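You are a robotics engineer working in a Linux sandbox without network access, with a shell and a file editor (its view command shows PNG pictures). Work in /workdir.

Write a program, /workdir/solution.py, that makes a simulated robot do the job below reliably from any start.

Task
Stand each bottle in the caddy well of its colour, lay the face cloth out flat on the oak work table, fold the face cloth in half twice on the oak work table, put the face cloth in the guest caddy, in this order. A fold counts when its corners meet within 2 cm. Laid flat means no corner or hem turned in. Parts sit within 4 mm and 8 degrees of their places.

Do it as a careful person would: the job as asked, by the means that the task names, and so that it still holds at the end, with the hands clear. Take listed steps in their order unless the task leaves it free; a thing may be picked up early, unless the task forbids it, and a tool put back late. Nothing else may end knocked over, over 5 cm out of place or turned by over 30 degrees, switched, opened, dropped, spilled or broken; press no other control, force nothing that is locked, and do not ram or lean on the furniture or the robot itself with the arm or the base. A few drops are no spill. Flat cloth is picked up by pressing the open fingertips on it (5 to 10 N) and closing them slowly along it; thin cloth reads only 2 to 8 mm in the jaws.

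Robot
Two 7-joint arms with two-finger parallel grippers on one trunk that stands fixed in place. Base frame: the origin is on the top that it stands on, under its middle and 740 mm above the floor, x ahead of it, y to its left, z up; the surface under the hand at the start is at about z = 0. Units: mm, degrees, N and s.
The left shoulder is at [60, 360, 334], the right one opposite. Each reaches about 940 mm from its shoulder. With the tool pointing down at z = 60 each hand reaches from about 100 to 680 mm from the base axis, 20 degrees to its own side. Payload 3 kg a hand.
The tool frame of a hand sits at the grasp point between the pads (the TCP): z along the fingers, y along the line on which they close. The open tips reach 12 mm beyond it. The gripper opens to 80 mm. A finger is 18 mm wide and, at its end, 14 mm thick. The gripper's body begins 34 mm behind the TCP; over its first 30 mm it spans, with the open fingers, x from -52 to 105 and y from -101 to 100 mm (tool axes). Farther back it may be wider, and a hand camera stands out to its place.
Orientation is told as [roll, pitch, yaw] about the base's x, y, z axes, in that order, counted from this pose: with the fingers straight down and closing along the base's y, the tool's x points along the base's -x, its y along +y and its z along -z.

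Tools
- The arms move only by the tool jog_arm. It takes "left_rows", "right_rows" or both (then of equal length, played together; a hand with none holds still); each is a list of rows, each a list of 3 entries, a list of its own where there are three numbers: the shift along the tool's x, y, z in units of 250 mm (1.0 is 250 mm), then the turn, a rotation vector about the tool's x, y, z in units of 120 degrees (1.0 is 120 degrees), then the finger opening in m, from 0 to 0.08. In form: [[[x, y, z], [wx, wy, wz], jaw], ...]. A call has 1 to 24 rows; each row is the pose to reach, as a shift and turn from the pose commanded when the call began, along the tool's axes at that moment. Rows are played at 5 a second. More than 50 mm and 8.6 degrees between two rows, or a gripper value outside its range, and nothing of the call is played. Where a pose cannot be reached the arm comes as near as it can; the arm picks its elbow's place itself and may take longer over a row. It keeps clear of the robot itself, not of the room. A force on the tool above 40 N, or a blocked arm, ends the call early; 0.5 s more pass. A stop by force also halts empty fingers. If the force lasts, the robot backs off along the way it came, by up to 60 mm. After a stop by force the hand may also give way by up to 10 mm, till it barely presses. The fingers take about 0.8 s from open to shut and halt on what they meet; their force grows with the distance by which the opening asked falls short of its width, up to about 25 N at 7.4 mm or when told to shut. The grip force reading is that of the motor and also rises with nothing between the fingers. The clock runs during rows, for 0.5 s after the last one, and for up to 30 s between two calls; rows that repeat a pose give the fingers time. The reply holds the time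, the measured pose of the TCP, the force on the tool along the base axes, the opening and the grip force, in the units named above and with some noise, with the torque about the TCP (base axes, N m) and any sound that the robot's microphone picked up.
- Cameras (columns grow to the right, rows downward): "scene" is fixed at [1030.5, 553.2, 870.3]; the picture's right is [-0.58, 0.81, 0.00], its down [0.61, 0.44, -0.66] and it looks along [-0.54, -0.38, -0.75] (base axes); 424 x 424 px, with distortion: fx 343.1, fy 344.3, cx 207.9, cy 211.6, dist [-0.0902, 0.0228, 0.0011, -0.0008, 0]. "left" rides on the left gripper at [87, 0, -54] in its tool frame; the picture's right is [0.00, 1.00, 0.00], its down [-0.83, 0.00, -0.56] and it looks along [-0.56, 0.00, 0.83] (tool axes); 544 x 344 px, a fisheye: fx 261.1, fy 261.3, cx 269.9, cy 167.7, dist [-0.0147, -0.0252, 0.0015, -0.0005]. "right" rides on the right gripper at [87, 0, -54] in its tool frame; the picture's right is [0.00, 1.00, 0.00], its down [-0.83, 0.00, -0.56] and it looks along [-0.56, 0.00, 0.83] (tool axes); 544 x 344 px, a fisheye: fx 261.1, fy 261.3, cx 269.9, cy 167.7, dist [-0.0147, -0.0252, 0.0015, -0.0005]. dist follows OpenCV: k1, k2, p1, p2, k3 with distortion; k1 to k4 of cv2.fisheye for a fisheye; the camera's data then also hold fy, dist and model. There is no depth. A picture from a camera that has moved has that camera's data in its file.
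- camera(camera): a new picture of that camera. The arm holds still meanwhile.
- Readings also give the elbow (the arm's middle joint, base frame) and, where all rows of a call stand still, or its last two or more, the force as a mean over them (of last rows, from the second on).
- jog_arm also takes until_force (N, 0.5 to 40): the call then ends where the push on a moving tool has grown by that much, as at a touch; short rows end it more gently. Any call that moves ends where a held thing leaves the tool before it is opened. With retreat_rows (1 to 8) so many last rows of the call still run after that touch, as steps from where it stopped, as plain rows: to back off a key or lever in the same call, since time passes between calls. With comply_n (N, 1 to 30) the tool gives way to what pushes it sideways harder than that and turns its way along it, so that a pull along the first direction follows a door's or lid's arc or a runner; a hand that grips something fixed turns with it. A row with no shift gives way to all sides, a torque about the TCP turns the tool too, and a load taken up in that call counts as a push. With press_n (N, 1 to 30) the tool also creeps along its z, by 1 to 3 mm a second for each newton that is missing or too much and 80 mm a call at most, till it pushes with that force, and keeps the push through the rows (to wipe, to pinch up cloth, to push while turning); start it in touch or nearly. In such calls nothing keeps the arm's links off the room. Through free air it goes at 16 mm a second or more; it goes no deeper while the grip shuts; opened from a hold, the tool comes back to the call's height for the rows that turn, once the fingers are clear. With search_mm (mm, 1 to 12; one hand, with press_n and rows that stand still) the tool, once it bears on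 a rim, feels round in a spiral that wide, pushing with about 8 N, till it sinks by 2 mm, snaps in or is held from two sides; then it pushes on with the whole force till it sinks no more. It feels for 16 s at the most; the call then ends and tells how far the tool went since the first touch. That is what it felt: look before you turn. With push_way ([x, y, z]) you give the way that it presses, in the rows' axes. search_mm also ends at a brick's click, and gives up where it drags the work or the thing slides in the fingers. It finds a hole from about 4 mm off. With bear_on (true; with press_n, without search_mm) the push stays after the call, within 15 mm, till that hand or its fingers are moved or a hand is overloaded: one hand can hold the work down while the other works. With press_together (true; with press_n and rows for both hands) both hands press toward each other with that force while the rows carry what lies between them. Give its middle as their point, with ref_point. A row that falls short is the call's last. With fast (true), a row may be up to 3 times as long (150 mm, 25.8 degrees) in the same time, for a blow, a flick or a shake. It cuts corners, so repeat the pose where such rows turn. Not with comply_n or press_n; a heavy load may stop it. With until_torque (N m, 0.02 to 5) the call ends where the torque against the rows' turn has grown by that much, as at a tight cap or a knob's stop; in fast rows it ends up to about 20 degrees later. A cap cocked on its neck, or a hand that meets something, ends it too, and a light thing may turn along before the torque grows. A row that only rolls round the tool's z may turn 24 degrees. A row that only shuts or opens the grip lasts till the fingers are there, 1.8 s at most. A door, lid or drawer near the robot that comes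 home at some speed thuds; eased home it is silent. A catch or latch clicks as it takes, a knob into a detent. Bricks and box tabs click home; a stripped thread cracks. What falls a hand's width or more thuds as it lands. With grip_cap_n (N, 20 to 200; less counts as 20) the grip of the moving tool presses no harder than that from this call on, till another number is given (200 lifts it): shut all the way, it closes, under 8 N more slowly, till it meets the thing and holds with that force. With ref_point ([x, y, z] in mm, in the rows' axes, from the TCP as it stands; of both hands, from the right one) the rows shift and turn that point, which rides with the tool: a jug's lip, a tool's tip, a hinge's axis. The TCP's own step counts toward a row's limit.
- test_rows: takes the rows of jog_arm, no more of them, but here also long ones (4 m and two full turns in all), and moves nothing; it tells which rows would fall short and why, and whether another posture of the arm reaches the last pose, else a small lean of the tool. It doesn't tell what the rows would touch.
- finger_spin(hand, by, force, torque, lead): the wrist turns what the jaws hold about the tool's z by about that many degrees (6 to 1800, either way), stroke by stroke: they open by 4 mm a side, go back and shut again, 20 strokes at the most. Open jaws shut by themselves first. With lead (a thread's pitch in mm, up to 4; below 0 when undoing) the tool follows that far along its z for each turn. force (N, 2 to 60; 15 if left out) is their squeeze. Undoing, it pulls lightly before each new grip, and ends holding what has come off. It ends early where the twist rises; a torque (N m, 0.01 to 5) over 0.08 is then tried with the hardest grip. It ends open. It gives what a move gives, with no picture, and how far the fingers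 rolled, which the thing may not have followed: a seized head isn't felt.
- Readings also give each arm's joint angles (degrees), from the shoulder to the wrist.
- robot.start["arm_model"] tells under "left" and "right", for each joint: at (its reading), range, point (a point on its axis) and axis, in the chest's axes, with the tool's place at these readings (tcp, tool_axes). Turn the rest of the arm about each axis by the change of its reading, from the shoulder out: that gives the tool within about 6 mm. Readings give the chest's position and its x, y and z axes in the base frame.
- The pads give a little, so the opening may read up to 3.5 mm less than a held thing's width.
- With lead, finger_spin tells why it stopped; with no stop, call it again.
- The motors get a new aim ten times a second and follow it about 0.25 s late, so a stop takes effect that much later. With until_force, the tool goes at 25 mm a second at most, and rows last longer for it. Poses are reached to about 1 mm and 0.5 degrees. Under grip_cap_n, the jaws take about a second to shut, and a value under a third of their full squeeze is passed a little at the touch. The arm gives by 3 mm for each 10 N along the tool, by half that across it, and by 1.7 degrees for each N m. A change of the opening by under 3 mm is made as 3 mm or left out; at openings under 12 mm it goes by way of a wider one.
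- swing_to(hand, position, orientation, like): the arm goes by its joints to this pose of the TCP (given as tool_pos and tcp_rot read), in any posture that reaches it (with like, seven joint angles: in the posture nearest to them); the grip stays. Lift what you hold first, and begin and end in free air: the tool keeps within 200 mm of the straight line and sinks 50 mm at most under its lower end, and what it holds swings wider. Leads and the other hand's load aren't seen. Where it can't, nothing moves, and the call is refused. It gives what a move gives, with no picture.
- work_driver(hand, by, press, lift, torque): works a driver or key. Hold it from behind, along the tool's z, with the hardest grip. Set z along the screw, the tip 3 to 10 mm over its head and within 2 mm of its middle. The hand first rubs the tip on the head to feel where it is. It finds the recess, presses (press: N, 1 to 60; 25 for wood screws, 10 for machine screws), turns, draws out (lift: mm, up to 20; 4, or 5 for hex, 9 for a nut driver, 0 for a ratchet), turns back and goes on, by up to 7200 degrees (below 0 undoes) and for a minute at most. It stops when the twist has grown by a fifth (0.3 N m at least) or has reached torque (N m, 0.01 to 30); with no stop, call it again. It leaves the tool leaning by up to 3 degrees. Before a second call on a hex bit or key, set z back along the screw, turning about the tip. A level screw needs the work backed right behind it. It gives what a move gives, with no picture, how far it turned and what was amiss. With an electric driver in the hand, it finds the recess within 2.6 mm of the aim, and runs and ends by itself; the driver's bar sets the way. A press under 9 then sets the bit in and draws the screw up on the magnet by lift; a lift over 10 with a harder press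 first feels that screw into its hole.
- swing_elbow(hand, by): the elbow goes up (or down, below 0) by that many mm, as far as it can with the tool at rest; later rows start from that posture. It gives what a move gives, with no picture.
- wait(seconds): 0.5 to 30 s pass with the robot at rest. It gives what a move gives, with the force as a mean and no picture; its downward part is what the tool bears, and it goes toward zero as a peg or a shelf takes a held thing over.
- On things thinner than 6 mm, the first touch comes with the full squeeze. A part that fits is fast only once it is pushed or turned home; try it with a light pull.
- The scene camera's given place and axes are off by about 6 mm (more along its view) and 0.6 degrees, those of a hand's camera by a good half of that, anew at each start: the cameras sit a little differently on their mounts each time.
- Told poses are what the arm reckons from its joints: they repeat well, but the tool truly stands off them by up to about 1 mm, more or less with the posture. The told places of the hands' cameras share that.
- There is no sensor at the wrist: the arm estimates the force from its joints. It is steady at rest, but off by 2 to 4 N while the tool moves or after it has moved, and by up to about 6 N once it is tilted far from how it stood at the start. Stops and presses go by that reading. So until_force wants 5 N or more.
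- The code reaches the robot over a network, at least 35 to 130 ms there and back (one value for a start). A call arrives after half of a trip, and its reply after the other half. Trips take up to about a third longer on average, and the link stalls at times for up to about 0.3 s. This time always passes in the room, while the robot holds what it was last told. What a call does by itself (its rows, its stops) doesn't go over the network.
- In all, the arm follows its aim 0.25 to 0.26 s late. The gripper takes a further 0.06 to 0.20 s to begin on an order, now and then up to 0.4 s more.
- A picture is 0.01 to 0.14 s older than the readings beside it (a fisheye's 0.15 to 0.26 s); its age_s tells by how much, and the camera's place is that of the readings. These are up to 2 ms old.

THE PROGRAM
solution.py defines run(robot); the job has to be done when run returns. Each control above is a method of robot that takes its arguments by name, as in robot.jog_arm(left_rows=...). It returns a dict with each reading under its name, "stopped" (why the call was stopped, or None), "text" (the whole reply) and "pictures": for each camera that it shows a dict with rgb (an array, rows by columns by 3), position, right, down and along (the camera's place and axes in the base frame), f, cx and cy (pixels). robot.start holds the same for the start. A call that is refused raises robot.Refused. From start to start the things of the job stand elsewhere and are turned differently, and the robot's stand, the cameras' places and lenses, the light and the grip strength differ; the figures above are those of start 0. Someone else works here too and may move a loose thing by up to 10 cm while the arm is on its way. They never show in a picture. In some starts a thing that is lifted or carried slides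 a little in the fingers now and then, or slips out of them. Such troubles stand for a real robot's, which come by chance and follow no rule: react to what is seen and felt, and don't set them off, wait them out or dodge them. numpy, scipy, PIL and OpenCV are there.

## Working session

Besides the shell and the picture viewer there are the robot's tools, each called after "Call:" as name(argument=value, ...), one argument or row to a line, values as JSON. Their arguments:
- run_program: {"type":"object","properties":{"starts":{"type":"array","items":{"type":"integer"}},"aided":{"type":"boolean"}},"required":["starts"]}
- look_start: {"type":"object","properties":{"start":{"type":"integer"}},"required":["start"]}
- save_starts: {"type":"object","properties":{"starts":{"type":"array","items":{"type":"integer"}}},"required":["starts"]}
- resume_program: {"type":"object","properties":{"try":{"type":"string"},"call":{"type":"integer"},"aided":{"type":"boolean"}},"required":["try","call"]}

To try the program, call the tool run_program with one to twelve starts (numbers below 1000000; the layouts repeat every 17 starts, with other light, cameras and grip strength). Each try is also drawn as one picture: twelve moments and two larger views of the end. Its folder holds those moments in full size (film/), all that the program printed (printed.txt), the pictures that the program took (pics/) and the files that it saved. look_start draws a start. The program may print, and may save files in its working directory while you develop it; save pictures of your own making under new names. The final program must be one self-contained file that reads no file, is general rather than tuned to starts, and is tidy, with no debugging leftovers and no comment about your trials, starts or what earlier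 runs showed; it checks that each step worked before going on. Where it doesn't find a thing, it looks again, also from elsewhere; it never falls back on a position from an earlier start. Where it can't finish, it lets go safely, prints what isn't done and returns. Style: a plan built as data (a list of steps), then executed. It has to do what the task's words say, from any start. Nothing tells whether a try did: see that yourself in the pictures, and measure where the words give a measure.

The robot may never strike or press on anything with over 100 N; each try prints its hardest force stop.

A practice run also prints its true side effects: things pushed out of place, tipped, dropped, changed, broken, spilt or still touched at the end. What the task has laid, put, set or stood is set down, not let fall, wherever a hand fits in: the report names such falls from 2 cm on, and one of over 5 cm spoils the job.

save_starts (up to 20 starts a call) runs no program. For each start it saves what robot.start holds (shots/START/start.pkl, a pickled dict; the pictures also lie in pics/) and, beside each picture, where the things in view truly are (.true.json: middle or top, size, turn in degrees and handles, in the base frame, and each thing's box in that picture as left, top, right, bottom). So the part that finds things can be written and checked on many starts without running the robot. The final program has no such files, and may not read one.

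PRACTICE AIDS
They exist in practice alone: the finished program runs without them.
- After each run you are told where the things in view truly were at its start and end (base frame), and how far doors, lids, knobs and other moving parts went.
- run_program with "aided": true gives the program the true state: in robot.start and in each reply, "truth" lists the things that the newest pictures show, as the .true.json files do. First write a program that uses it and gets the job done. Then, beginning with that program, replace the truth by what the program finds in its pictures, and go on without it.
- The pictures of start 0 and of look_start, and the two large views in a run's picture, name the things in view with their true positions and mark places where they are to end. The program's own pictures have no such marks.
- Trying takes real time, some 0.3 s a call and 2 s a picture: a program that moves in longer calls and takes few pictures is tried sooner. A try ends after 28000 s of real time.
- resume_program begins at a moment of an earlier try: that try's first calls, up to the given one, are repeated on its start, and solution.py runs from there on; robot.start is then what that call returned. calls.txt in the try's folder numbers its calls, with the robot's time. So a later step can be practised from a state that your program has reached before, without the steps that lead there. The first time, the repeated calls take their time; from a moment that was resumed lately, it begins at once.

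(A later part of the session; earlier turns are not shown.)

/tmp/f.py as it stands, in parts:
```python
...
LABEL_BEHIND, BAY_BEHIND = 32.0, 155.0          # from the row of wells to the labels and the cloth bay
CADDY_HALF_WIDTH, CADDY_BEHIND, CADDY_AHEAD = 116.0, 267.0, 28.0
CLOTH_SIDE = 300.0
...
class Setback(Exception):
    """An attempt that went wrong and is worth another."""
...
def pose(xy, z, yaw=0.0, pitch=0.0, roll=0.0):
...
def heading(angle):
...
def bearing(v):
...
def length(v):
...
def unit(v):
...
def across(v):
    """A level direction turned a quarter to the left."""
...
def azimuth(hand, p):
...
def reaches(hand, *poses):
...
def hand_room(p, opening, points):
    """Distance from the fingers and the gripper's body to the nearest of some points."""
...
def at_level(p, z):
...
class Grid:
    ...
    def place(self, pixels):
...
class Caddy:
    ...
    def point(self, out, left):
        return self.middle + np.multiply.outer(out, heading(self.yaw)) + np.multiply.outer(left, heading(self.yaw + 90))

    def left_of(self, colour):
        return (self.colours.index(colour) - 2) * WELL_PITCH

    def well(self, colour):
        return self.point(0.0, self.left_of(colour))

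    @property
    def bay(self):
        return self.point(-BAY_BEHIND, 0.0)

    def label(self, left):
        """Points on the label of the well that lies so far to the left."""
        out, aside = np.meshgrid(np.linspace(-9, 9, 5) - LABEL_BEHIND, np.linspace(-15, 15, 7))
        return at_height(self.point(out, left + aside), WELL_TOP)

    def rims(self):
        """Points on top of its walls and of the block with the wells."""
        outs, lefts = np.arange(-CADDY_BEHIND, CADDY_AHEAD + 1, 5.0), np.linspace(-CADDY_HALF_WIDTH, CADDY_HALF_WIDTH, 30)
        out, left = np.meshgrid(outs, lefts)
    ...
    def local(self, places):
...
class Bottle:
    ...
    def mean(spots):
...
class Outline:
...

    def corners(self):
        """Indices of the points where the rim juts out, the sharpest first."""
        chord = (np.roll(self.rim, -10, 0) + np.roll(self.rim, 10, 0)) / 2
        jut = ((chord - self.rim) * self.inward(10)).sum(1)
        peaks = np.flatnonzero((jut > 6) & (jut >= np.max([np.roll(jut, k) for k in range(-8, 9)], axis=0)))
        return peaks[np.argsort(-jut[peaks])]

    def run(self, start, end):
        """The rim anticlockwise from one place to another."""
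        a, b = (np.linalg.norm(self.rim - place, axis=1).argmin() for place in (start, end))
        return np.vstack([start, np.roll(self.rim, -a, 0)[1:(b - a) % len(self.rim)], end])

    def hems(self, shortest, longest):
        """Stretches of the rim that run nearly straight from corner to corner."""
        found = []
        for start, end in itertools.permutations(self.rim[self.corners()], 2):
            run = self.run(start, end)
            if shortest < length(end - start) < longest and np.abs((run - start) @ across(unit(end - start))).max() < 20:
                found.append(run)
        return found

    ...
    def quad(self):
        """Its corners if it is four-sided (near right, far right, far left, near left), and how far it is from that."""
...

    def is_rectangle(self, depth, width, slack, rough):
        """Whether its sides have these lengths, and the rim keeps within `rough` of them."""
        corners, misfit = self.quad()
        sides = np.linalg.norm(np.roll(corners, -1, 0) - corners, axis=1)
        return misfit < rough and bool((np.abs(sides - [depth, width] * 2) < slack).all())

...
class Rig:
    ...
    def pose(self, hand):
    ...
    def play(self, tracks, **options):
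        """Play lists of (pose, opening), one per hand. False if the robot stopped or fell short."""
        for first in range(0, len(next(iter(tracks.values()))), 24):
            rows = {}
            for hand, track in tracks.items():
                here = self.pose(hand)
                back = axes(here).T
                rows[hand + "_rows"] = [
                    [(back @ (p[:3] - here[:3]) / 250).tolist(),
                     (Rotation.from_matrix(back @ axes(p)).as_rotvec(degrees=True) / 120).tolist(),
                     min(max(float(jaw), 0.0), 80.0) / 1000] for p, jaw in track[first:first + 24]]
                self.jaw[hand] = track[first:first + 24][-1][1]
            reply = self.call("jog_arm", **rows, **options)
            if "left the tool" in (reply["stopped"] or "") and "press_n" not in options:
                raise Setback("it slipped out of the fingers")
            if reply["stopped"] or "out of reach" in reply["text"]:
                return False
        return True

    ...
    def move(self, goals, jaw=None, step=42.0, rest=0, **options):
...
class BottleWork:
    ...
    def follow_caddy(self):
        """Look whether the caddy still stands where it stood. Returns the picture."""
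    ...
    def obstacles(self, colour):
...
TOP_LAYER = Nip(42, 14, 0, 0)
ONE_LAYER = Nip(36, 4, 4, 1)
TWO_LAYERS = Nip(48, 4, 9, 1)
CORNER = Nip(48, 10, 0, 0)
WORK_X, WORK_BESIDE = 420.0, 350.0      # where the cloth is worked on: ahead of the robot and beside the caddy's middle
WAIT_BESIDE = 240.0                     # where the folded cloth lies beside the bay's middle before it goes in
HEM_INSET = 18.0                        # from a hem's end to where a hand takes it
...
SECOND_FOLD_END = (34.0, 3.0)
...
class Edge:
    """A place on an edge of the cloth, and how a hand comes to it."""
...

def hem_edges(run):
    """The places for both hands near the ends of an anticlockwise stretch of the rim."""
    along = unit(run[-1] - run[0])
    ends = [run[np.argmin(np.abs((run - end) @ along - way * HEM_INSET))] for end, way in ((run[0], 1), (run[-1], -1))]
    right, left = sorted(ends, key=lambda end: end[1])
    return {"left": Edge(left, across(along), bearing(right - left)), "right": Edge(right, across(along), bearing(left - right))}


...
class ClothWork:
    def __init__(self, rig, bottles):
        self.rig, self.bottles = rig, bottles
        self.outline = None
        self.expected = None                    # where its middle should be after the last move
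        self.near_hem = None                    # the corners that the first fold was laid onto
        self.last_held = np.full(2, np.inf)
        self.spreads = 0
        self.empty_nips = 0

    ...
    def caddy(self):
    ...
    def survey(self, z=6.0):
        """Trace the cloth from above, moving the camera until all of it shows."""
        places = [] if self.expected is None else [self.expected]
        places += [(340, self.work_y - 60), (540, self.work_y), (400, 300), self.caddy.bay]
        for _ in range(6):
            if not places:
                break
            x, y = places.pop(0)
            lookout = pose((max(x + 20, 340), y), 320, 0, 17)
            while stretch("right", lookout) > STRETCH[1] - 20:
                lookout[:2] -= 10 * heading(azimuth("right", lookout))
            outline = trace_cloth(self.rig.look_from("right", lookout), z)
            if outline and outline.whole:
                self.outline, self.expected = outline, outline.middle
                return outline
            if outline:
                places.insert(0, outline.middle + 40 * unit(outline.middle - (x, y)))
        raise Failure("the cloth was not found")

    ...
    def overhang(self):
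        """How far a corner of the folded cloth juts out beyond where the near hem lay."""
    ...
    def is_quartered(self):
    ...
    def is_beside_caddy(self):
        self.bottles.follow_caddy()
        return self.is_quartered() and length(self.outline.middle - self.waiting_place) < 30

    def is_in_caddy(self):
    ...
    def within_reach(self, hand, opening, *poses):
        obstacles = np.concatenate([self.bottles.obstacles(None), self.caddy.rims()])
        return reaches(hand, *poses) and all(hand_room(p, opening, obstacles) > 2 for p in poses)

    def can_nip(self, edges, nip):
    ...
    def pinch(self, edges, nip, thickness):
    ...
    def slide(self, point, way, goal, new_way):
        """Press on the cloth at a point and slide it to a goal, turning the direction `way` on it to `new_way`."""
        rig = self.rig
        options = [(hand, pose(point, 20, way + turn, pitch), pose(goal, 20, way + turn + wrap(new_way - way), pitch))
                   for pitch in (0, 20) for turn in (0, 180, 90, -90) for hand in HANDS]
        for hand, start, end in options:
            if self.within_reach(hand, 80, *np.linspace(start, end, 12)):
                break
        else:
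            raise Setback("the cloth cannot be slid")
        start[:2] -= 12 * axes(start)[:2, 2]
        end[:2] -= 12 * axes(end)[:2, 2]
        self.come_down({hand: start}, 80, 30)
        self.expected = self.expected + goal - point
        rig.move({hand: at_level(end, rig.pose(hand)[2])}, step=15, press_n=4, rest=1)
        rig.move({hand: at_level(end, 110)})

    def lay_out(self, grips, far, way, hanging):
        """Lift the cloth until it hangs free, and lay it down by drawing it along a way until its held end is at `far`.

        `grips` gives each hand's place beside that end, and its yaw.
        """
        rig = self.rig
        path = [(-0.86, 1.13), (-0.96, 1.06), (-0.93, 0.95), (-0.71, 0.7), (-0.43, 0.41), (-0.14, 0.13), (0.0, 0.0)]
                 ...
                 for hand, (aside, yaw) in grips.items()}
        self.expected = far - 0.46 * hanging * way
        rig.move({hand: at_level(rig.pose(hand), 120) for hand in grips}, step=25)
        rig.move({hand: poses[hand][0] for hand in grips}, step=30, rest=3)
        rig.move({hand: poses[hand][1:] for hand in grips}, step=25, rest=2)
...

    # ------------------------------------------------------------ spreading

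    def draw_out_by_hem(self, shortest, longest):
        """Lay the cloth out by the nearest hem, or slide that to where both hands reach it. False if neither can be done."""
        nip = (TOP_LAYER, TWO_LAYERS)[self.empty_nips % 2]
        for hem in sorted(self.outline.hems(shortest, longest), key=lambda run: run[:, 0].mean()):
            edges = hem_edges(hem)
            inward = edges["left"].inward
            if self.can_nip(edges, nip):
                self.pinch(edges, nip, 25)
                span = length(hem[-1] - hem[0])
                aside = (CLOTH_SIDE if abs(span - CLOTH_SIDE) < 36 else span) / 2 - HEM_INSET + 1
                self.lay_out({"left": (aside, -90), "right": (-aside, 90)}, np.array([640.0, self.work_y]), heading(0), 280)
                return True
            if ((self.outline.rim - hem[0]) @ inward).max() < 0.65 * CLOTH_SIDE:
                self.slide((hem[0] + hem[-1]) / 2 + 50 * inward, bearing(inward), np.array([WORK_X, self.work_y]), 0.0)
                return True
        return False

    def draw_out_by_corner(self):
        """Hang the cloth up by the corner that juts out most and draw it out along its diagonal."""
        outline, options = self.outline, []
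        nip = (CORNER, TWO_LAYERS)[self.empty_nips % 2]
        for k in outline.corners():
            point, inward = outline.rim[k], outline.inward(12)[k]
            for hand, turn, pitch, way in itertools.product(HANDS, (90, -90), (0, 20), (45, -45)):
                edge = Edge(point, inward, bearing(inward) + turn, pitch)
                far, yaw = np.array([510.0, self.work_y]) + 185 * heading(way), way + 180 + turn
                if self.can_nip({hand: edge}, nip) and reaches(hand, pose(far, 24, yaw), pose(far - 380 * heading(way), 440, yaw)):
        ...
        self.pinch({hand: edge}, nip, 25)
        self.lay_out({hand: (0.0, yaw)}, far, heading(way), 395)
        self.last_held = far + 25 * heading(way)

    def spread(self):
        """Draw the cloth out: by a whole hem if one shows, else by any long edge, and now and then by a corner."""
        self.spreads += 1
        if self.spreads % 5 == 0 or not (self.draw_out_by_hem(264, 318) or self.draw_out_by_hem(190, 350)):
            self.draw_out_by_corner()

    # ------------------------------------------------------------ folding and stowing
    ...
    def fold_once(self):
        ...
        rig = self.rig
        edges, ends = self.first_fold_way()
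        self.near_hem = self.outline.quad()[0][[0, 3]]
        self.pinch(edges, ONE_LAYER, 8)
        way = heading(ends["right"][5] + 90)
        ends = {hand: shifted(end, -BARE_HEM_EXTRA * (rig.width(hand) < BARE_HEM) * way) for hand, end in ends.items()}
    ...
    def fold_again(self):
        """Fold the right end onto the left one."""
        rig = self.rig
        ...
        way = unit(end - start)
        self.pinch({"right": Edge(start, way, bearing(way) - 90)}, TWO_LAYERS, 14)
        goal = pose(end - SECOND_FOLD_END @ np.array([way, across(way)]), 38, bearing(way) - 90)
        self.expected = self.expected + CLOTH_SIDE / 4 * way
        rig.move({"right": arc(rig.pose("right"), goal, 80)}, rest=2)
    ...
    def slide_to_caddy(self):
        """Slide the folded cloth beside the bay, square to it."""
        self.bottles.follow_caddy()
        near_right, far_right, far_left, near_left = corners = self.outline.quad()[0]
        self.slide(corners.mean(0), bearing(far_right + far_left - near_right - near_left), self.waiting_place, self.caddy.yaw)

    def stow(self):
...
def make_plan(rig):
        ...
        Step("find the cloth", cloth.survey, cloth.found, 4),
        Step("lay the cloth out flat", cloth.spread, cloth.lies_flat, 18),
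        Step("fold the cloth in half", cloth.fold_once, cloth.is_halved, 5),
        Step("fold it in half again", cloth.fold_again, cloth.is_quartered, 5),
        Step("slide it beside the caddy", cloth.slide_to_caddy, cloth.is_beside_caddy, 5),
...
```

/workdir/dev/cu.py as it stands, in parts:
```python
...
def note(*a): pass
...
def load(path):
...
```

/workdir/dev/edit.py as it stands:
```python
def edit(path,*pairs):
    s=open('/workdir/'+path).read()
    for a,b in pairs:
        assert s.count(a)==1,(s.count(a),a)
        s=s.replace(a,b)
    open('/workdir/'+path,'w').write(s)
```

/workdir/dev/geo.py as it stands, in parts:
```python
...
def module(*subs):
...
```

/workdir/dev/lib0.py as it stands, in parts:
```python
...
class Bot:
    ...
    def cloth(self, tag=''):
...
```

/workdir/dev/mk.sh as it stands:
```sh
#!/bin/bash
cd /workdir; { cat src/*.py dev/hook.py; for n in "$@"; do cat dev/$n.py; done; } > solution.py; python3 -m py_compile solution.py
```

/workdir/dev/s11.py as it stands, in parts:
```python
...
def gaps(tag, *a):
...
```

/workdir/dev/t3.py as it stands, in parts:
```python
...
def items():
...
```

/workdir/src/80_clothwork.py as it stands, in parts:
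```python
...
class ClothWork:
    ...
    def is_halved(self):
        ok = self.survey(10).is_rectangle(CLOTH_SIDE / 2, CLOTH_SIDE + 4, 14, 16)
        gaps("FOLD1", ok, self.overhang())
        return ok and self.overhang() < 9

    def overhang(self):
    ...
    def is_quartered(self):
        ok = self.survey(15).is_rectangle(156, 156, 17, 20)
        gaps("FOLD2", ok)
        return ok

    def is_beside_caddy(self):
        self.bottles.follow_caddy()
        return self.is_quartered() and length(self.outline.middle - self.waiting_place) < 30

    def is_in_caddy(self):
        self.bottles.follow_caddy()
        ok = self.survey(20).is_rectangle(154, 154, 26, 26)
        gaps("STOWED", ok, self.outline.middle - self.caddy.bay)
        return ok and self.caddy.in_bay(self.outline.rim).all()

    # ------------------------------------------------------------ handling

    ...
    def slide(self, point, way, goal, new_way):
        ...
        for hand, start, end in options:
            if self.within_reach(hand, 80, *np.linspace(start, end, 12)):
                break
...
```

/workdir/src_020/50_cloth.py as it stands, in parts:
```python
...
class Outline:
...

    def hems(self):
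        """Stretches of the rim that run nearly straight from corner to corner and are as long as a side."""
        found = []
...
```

```bash
cd /workdir; python3 - <<'E'
import json,glob,numpy as np
for s in range(17):
    T={}
    for f in glob.glob(f'shots/{s}/**/*.true.json',recursive=True):
        j=json.load(open(f)); j=j if isinstance(j,list) else j.get('things',j)
        for t in j: T[t['name']]=t
    if s==0: print([ (k,{a:b for a,b in v.items() if a not in('box','name')}) for k,v in T.items() if 'tray' in k])
    tr=[v for k,v in T.items() if 'tray' in k][0]; cd=T['guest caddy']
    print(s,{k:tr[k] for k in tr if k in('top','size','turn','centre','yaw')},cd.get('top'))
E
```

```text
[('toiletries tray', {'centre': [403.0, 315.0, 6.0], 'size': [190.0, 150.0, 12.0], 'yaw': -90.0, 'tilt': 0, 'foot_top_z': [0.0, 12.0]})]
0 {'centre': [403.0, 315.0, 6.0], 'size': [190.0, 150.0, 12.0], 'yaw': -90.0} [340.0, -325.0, 5.0]
1 {'centre': [371.0, 231.0, 6.0], 'size': [190.0, 150.0, 12.0], 'yaw': -92.0} None
2 {'centre': [416.0, 263.0, 6.0], 'size': [190.0, 150.0, 12.0], 'yaw': -91.0} None
3 {'centre': [354.0, 262.0, 6.0], 'size': [190.0, 150.0, 12.0], 'yaw': -88.0} [290.0, -375.0, 5.0]
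4 {'centre': [403.0, 215.0, 6.0], 'size': [190.0, 150.0, 12.0], 'yaw': -90.0} None
5 {'centre': [411.0, 265.0, 6.0], 'size': [190.0, 150.0, 12.0], 'yaw': -90.0} [341.0, -375.0, 5.0]
6 {'centre': [403.0, 265.0, 6.0], 'size': [190.0, 150.0, 12.0], 'yaw': -90.0} None
7 {'centre': [353.0, 215.0, 6.0], 'size': [190.0, 150.0, 12.0], 'yaw': -90.0} [290.0, -425.0, 5.0]
8 {'centre': [417.0, 221.0, 6.0], 'size': [190.0, 150.0, 12.0], 'yaw': -94.0} [340.0, -425.0, 5.0]
9 {'centre': [353.0, 215.0, 6.0], 'size': [190.0, 150.0, 12.0], 'yaw': -90.0} None
10 {'centre': [364.0, 215.0, 6.0], 'size': [190.0, 150.0, 12.0], 'yaw': -86.0} [290.0, -425.0, 5.0]
11 {'centre': [353.0, 315.0, 6.0], 'size': [190.0, 150.0, 12.0], 'yaw': -90.0} [290.0, -325.0, 5.0]
12 {'centre': [355.0, 213.0, 6.0], 'size': [190.0, 150.0, 12.0], 'yaw': -99.0} None
13 {'centre': [359.0, 232.0, 6.0], 'size': [190.0, 150.0, 12.0], 'yaw': -72.0} [291.0, -425.0, 5.0]
14 {'centre': [371.0, 317.0, 6.0], 'size': [190.0, 150.0, 12.0], 'yaw': -84.0} [290.0, -325.0, 5.0]
15 {'centre': [353.0, 215.0, 6.0], 'size': [190.0, 150.0, 12.0], 'yaw': -90.0} [291.0, -425.0, 5.0]
16 {'centre': [347.0, 316.0, 6.0], 'size': [190.0, 150.0, 12.0], 'yaw': -89.0} [290.0, -325.0, 5.0]
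```

```bash
cd /workdir; cp -r src src_bak_038; python3 - <<'E'
import sys; sys.path.insert(0,'dev')
from edit import edit
edit('src/50_cloth.py',
('''    def corners(self):
        """Indices of the points where the rim juts out, the sharpest first."""
        chord = (np.roll(self.rim, -10, 0) + np.roll(self.rim, 10, 0)) / 2
        jut = ((chord - self.rim) * self.inward(10)).sum(1)
        peaks = np.flatnonzero((jut > 6) & (jut >= np.max([np.roll(jut, k) for k in range(-8, 9)], axis=0)))
        return peaks[np.argsort(-jut[peaks])]

    def run(self, start, end):
        """The rim anticlockwise from one place to another."""
        a, b = (np.linalg.norm(self.rim - place, axis=1).argmin() for place in (start, end))
        return''','''    def nearest(self, place):
        return np.linalg.norm(self.rim - place, axis=1).argmin()

    def jut(self):
        """How far each point of the rim juts out beyond its neighbours."""
        chord = (np.roll(self.rim, -10, 0) + np.roll(self.rim, 10, 0)) / 2
        return ((chord - self.rim) * self.inward(10)).sum(1)

    def corners(self):
        """Indices of the points where the rim turns a corner."""
        jut = self.jut()
        return np.flatnonzero((jut > 6) & (jut >= np.max([np.roll(jut, k) for k in range(-8, 9)], axis=0)))

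    def is_square_at(self, corner):
        return 8.2 < self.jut()[self.nearest(corner)] < 15

    def run(self, start, end):
        """The rim anticlockwise from one place to another."""
        a, b = self.nearest(start), self.nearest(end)
        return'''),
('''    def hems(self, shortest, longest):
        """Stretches of the rim that run nearly straight from corner to corner."""''','''    def hems(self):
        """Long stretches of the rim that run nearly straight from corner to corner."""'''),
('''if shortest < length(end - start) < longest and''','''if 190 < length(end - start) < 350 and'''),
('''    def is_rectangle(self''','''    def direction(self):
        """The bearing from its near side to its far side."""
        near_right, far_right, far_left, near_left = self.quad()[0]
        return bearing(far_right + far_left - near_right - near_left)

    def is_rectangle(self'''),
)
s=open('src/80_clothwork.py').read()
a=s.index('    # ------------------------------------------------------------ spreading')
b=s.index('    def draw_out_by_corner')
s=s[:a]+'''    # ------------------------------------------------------------ spreading

    def doubts_about(self, hem):
        """How unlike a whole hem an edge looks; the edge that was held last counts against it too."""
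        odd_ends = sum(not self.outline.is_square_at(end) for end in hem[[0, -1]])
        return odd_ends + 2 * (not 264 < length(hem[-1] - hem[0]) < 318) + 1.5 * (length(hem.mean(0) - self.last_held) < 50)

    def draw_out_by_hem(self, hem):
        """Hang the cloth up by a hem and draw it out. False if the hands cannot take that hem where it lies."""
        nip = (TOP_LAYER, TWO_LAYERS)[self.empty_nips % 2]
        insets = [HEM_INSET if self.outline.is_square_at(end) else 2 * HEM_INSET for end in hem[[0, -1]]]
        edges, span = hem_edges(hem, insets), length(hem[-1] - hem[0])
        note("hem", hem[0], hem[-1], self.doubts_about(hem), self.can_nip(edges, nip))
        if abs(edges["left"].inward[0]) < 0.6 or not self.can_nip(edges, nip):
            return False
        self.pinch(edges, nip, 25)
        aside = ((CLOTH_SIDE if abs(span - CLOTH_SIDE) < 36 else span) - sum(insets)) / 2 + 1
        self.lay_out({"left": (aside, -90), "right": (-aside, 90)}, np.array([FAR_X, self.work_y]), heading(0), 280)
        return True

    def slide_hem_to_hands(self, hem):
        """Slide the cloth so that a hem lies across the work place. False if that cannot be done."""
        inward = across(unit(hem[-1] - hem[0]))
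        depth = ((self.outline.rim - hem[0]) @ inward).max()
        inset, x = (50.0, WORK_X) if depth < 0.65 * CLOTH_SIDE else (depth / 2, FAR_X + 10 - CLOTH_SIDE / 2)
        return self.slide((hem[0] + hem[-1]) / 2 + inset * inward, bearing(inward), np.array([x, self.work_y]), 180.0 * (inward[0] < -0.3))

'''+s[b:]
open('src/80_clothwork.py','w').write(s)
edit('src/80_clothwork.py',
('''WORK_X, WORK_BESIDE = 420.0, 350.0      # where the cloth is worked on: ahead of the robot and beside the caddy's middle
''','''WORK_X, WORK_BESIDE = 420.0, 360.0      # where the cloth is worked on: ahead of the robot and beside the caddy's middle
FAR_X = 640.0                           # where the hands lay down the hem by which they have drawn the cloth out
'''),
('''def hem_edges(run):''','''def hem_edges(run, insets=(HEM_INSET, HEM_INSET)):'''),
('''    ends = [run[np.argmin(np.abs((run - end) @ along - way * HEM_INSET))] for end, way in ((run[0], 1), (run[-1], -1))]
''','''    ends = [run[np.argmin(np.abs((run - end) @ along - inset))] for end, inset in ((run[0], insets[0]), (run[-1], -insets[1]))]
'''),
('''        self.near_hem = None                    # the corners that the first fold was laid onto
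''','''        self.near_hem = None                    # the corners that the first fold has just been laid onto
'''),
('''        self.spreads = 0
''','''        self.hem_tries = 0                      # since the cloth last lay flat or was taken by a corner
'''),
('''                lookout[:2] -= 10 * heading(azimuth("right", lookout))
''','''                lookout -= pose(10 * heading(azimuth("right", lookout)), 0, 0, 1.5)
'''),
('''        ok = self.survey(10).is_rectangle(CLOTH_SIDE / 2, CLOTH_SIDE + 4, 14, 16)
        gaps("FOLD1", ok, self.overhang())
        return ok and self.overhang() < 9
''','''        ok = self.survey(10).is_rectangle(CLOTH_SIDE / 2, CLOTH_SIDE + 4, 14, 16)
        gaps("FOLD1", ok, self.near_hem is None or self.overhang())
        return ok and (self.near_hem is None or self.overhang() < 13)
'''),
('''        ok = self.survey(15).is_rectangle(156, 156, 17, 20)
        gaps("FOLD2", ok)
        return ok

    def is_beside_caddy(self):
        self.bottles.follow_caddy()
        return self.is_quartered() and length(self.outline.middle - self.waiting_place) < 30
''','''        ok = self.survey(15).is_rectangle(156, 156, 17, 20)
        gaps("FOLD2", ok)
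        return ok

    def is_quartered_on_table(self):
        return self.is_quartered() and self.caddy.local(self.outline.rim)[1].min() > CADDY_HALF_WIDTH

    def is_beside_caddy(self):
        """Whether it lies folded, square to the bay and in line with it."""
        self.bottles.follow_caddy()
        if not self.is_quartered():
            return False
        out, left = self.caddy.local(self.outline.middle)
        return abs(out + BAY_BEHIND) < 30 and 20 < left < WAIT_BESIDE + 30 and abs(self.outline.direction() - self.caddy.yaw) < 12
'''),
('''        obstacles = np.concatenate([self.bottles.obstacles(None), self.caddy.rims()])
        return reaches(hand, *poses) and all(hand_room(p, opening, obstacles) > 2 for p in poses)
''','''        bottles, rims = self.bottles.obstacles(None), self.caddy.rims()
        return reaches(hand, *poses) and all(hand_room(p, opening, bottles) > 9 and hand_room(p, opening, rims) > 2 for p in poses)
'''),
('''        """Press on the cloth at a point and slide it to a goal, turning the direction `way` on it to `new_way`."""
''','''        """Press on the cloth at a point and slide it to a goal, turning the direction `way` on it to `new_way`.

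        False if neither hand can.
        """
'''),
('''            raise Setback("the cloth cannot be slid")
        note(''','''            return False
        note('''),
('''        self.expected = self.expected + goal - point
        rig.move({hand: at_level(end, rig.pose(hand)[2])}, step=15, press_n=4, rest=1)
        rig.move({hand: at_level(end, 110)})
''','''        self.expected, self.near_hem = self.expected + goal - point, None
        rig.move({hand: at_level(end, rig.pose(hand)[2])}, step=15, press_n=4, rest=1)
        rig.move({hand: at_level(end, 110)})
        return True

    def slide_square(self, goal, yaw):
        if not self.slide(self.outline.quad()[0].mean(0), self.outline.direction(), goal, yaw):
            raise Setback("the cloth cannot be slid")
'''),
('''        self.expected = far - 0.46 * hanging * way
        rig.move({hand: at_level(rig.pose(hand), 120)''','''        self.expected, self.last_held = far - 0.46 * hanging * way, far + 15 * way
        rig.move({hand: at_level(rig.pose(hand), 120)'''),
('''        self.lay_out({hand: (0.0, yaw)}, far, heading(way), 395)
        self.last_held = far + 25 * heading(way)
''','''        self.lay_out({hand: (0.0, yaw)}, far, heading(way), 395)
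'''),
('''        """Draw the cloth out: by a whole hem if one shows, else by any long edge, and now and then by a corner."""
        self.spreads += 1
        if self.spreads % 5 == 0 or not (self.draw_out_by_hem(264, 318) or self.draw_out_by_hem(190, 350)):
            self.draw_out_by_corner()
''','''        """Draw the cloth out by the likeliest hem, the nearest among equals; by a corner where hems don't help."""
        self.hem_tries += 1
        hems = sorted(self.outline.hems(), key=lambda hem: (self.doubts_about(hem), hem[:, 0].mean()))
        if self.hem_tries > 6 or not any(self.draw_out_by_hem(hem) or self.slide_hem_to_hands(hem) for hem in hems):
            self.hem_tries = 0
            self.draw_out_by_corner()
'''),
('''        self.near_hem = self.outline.quad()[0][[0, 3]]
        self.pinch(edges, ONE_LAYER, 8)
''','''        self.near_hem, self.hem_tries = self.outline.quad()[0][[0, 3]], 0
        self.pinch(edges, ONE_LAYER, 8)
'''),
('''        """Fold the right end onto the left one."""''','''        """Fold the right end onto the left one, or first slide the cloth to where the hand has room for that."""'''),
('''        self.pinch({"right": Edge(start, way, bearing(way) - 90)}, TWO_LAYERS, 14)
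        goal = pose(end - SECOND_FOLD_END @ np.array([way, across(way)]), 38, bearing(way) - 90)
''','''        edges = {"right": Edge(start, way, bearing(way) - 90)}
        goal = pose(end - SECOND_FOLD_END @ np.array([way, across(way)]), 38, bearing(way) - 90)
        if not (self.can_nip(edges, TWO_LAYERS) and self.within_reach("right", 75, goal)):
            return self.slide_square(np.array([WORK_X, self.work_y + 10]), 0.0)
        self.pinch(edges, TWO_LAYERS, 14)
'''),
('''        """Slide the folded cloth beside the bay, square to it."""
        self.bottles.follow_caddy()
        near_right, far_right, far_left, near_left = corners = self.outline.quad()[0]
        self.slide(corners.mean(0), bearing(far_right + far_left - near_right - near_left), self.waiting_place, self.caddy.yaw)
''','''        self.bottles.follow_caddy()
        self.slide_square(self.caddy.point(-BAY_BEHIND, WAIT_BESIDE), self.caddy.yaw)
'''),
('''    @property
    def waiting_place(self):
        return self.caddy.point(-BAY_BEHIND, WAIT_BESIDE)

''',''),
)
edit('src/90_plan.py',('cloth.fold_again, cloth.is_quartered, 5)','cloth.fold_again, cloth.is_quartered_on_table, 7)'),('cloth.spread, cloth.lies_flat, 18)','cloth.spread, cloth.lies_flat, 24)'))
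E
python3 dev/final.py /tmp/f.py && python3 -c "
import sys; sys.path.insert(0,'dev')
from geo import *
m=module(); print('ok')"; awk 'length>130' /tmp/f.py
```

```text
ok
            for out, left, z, yaw, pitch in ((0, 0, 150, -60, 20), (15, 0, 135, 0, 0), (0, -10, 150, 90, 20), (0, 60, 125, 90, 0)):
        return self.survey(10).is_rectangle(CLOTH_SIDE / 2, CLOTH_SIDE + 4, 14, 16) and (self.near_hem is None or self.overhang() < 13)
        return reaches(hand, *poses) and all(hand_room(p, opening, bottles) > 9 and hand_room(p, opening, rims) > 2 for p in poses)
        return self.slide((hem[0] + hem[-1]) / 2 + inset * inward, bearing(inward), np.array([x, self.work_y]), 180.0 * (inward[0] < -0.3))
                if self.can_nip({hand: edge}, nip) and reaches(hand, pose(far, 24, yaw), pose(far - 380 * heading(way), 440, yaw)):
```

```bash
cd /workdir; python3 - <<'E'
import sys; sys.path.insert(0,'dev')
from edit import edit
edit('src/80_clothwork.py',('np.linspace(start, end, 12)','np.linspace(start, end, 30)'))
E
dev/mk.sh d1
```

```text
(no output)
```

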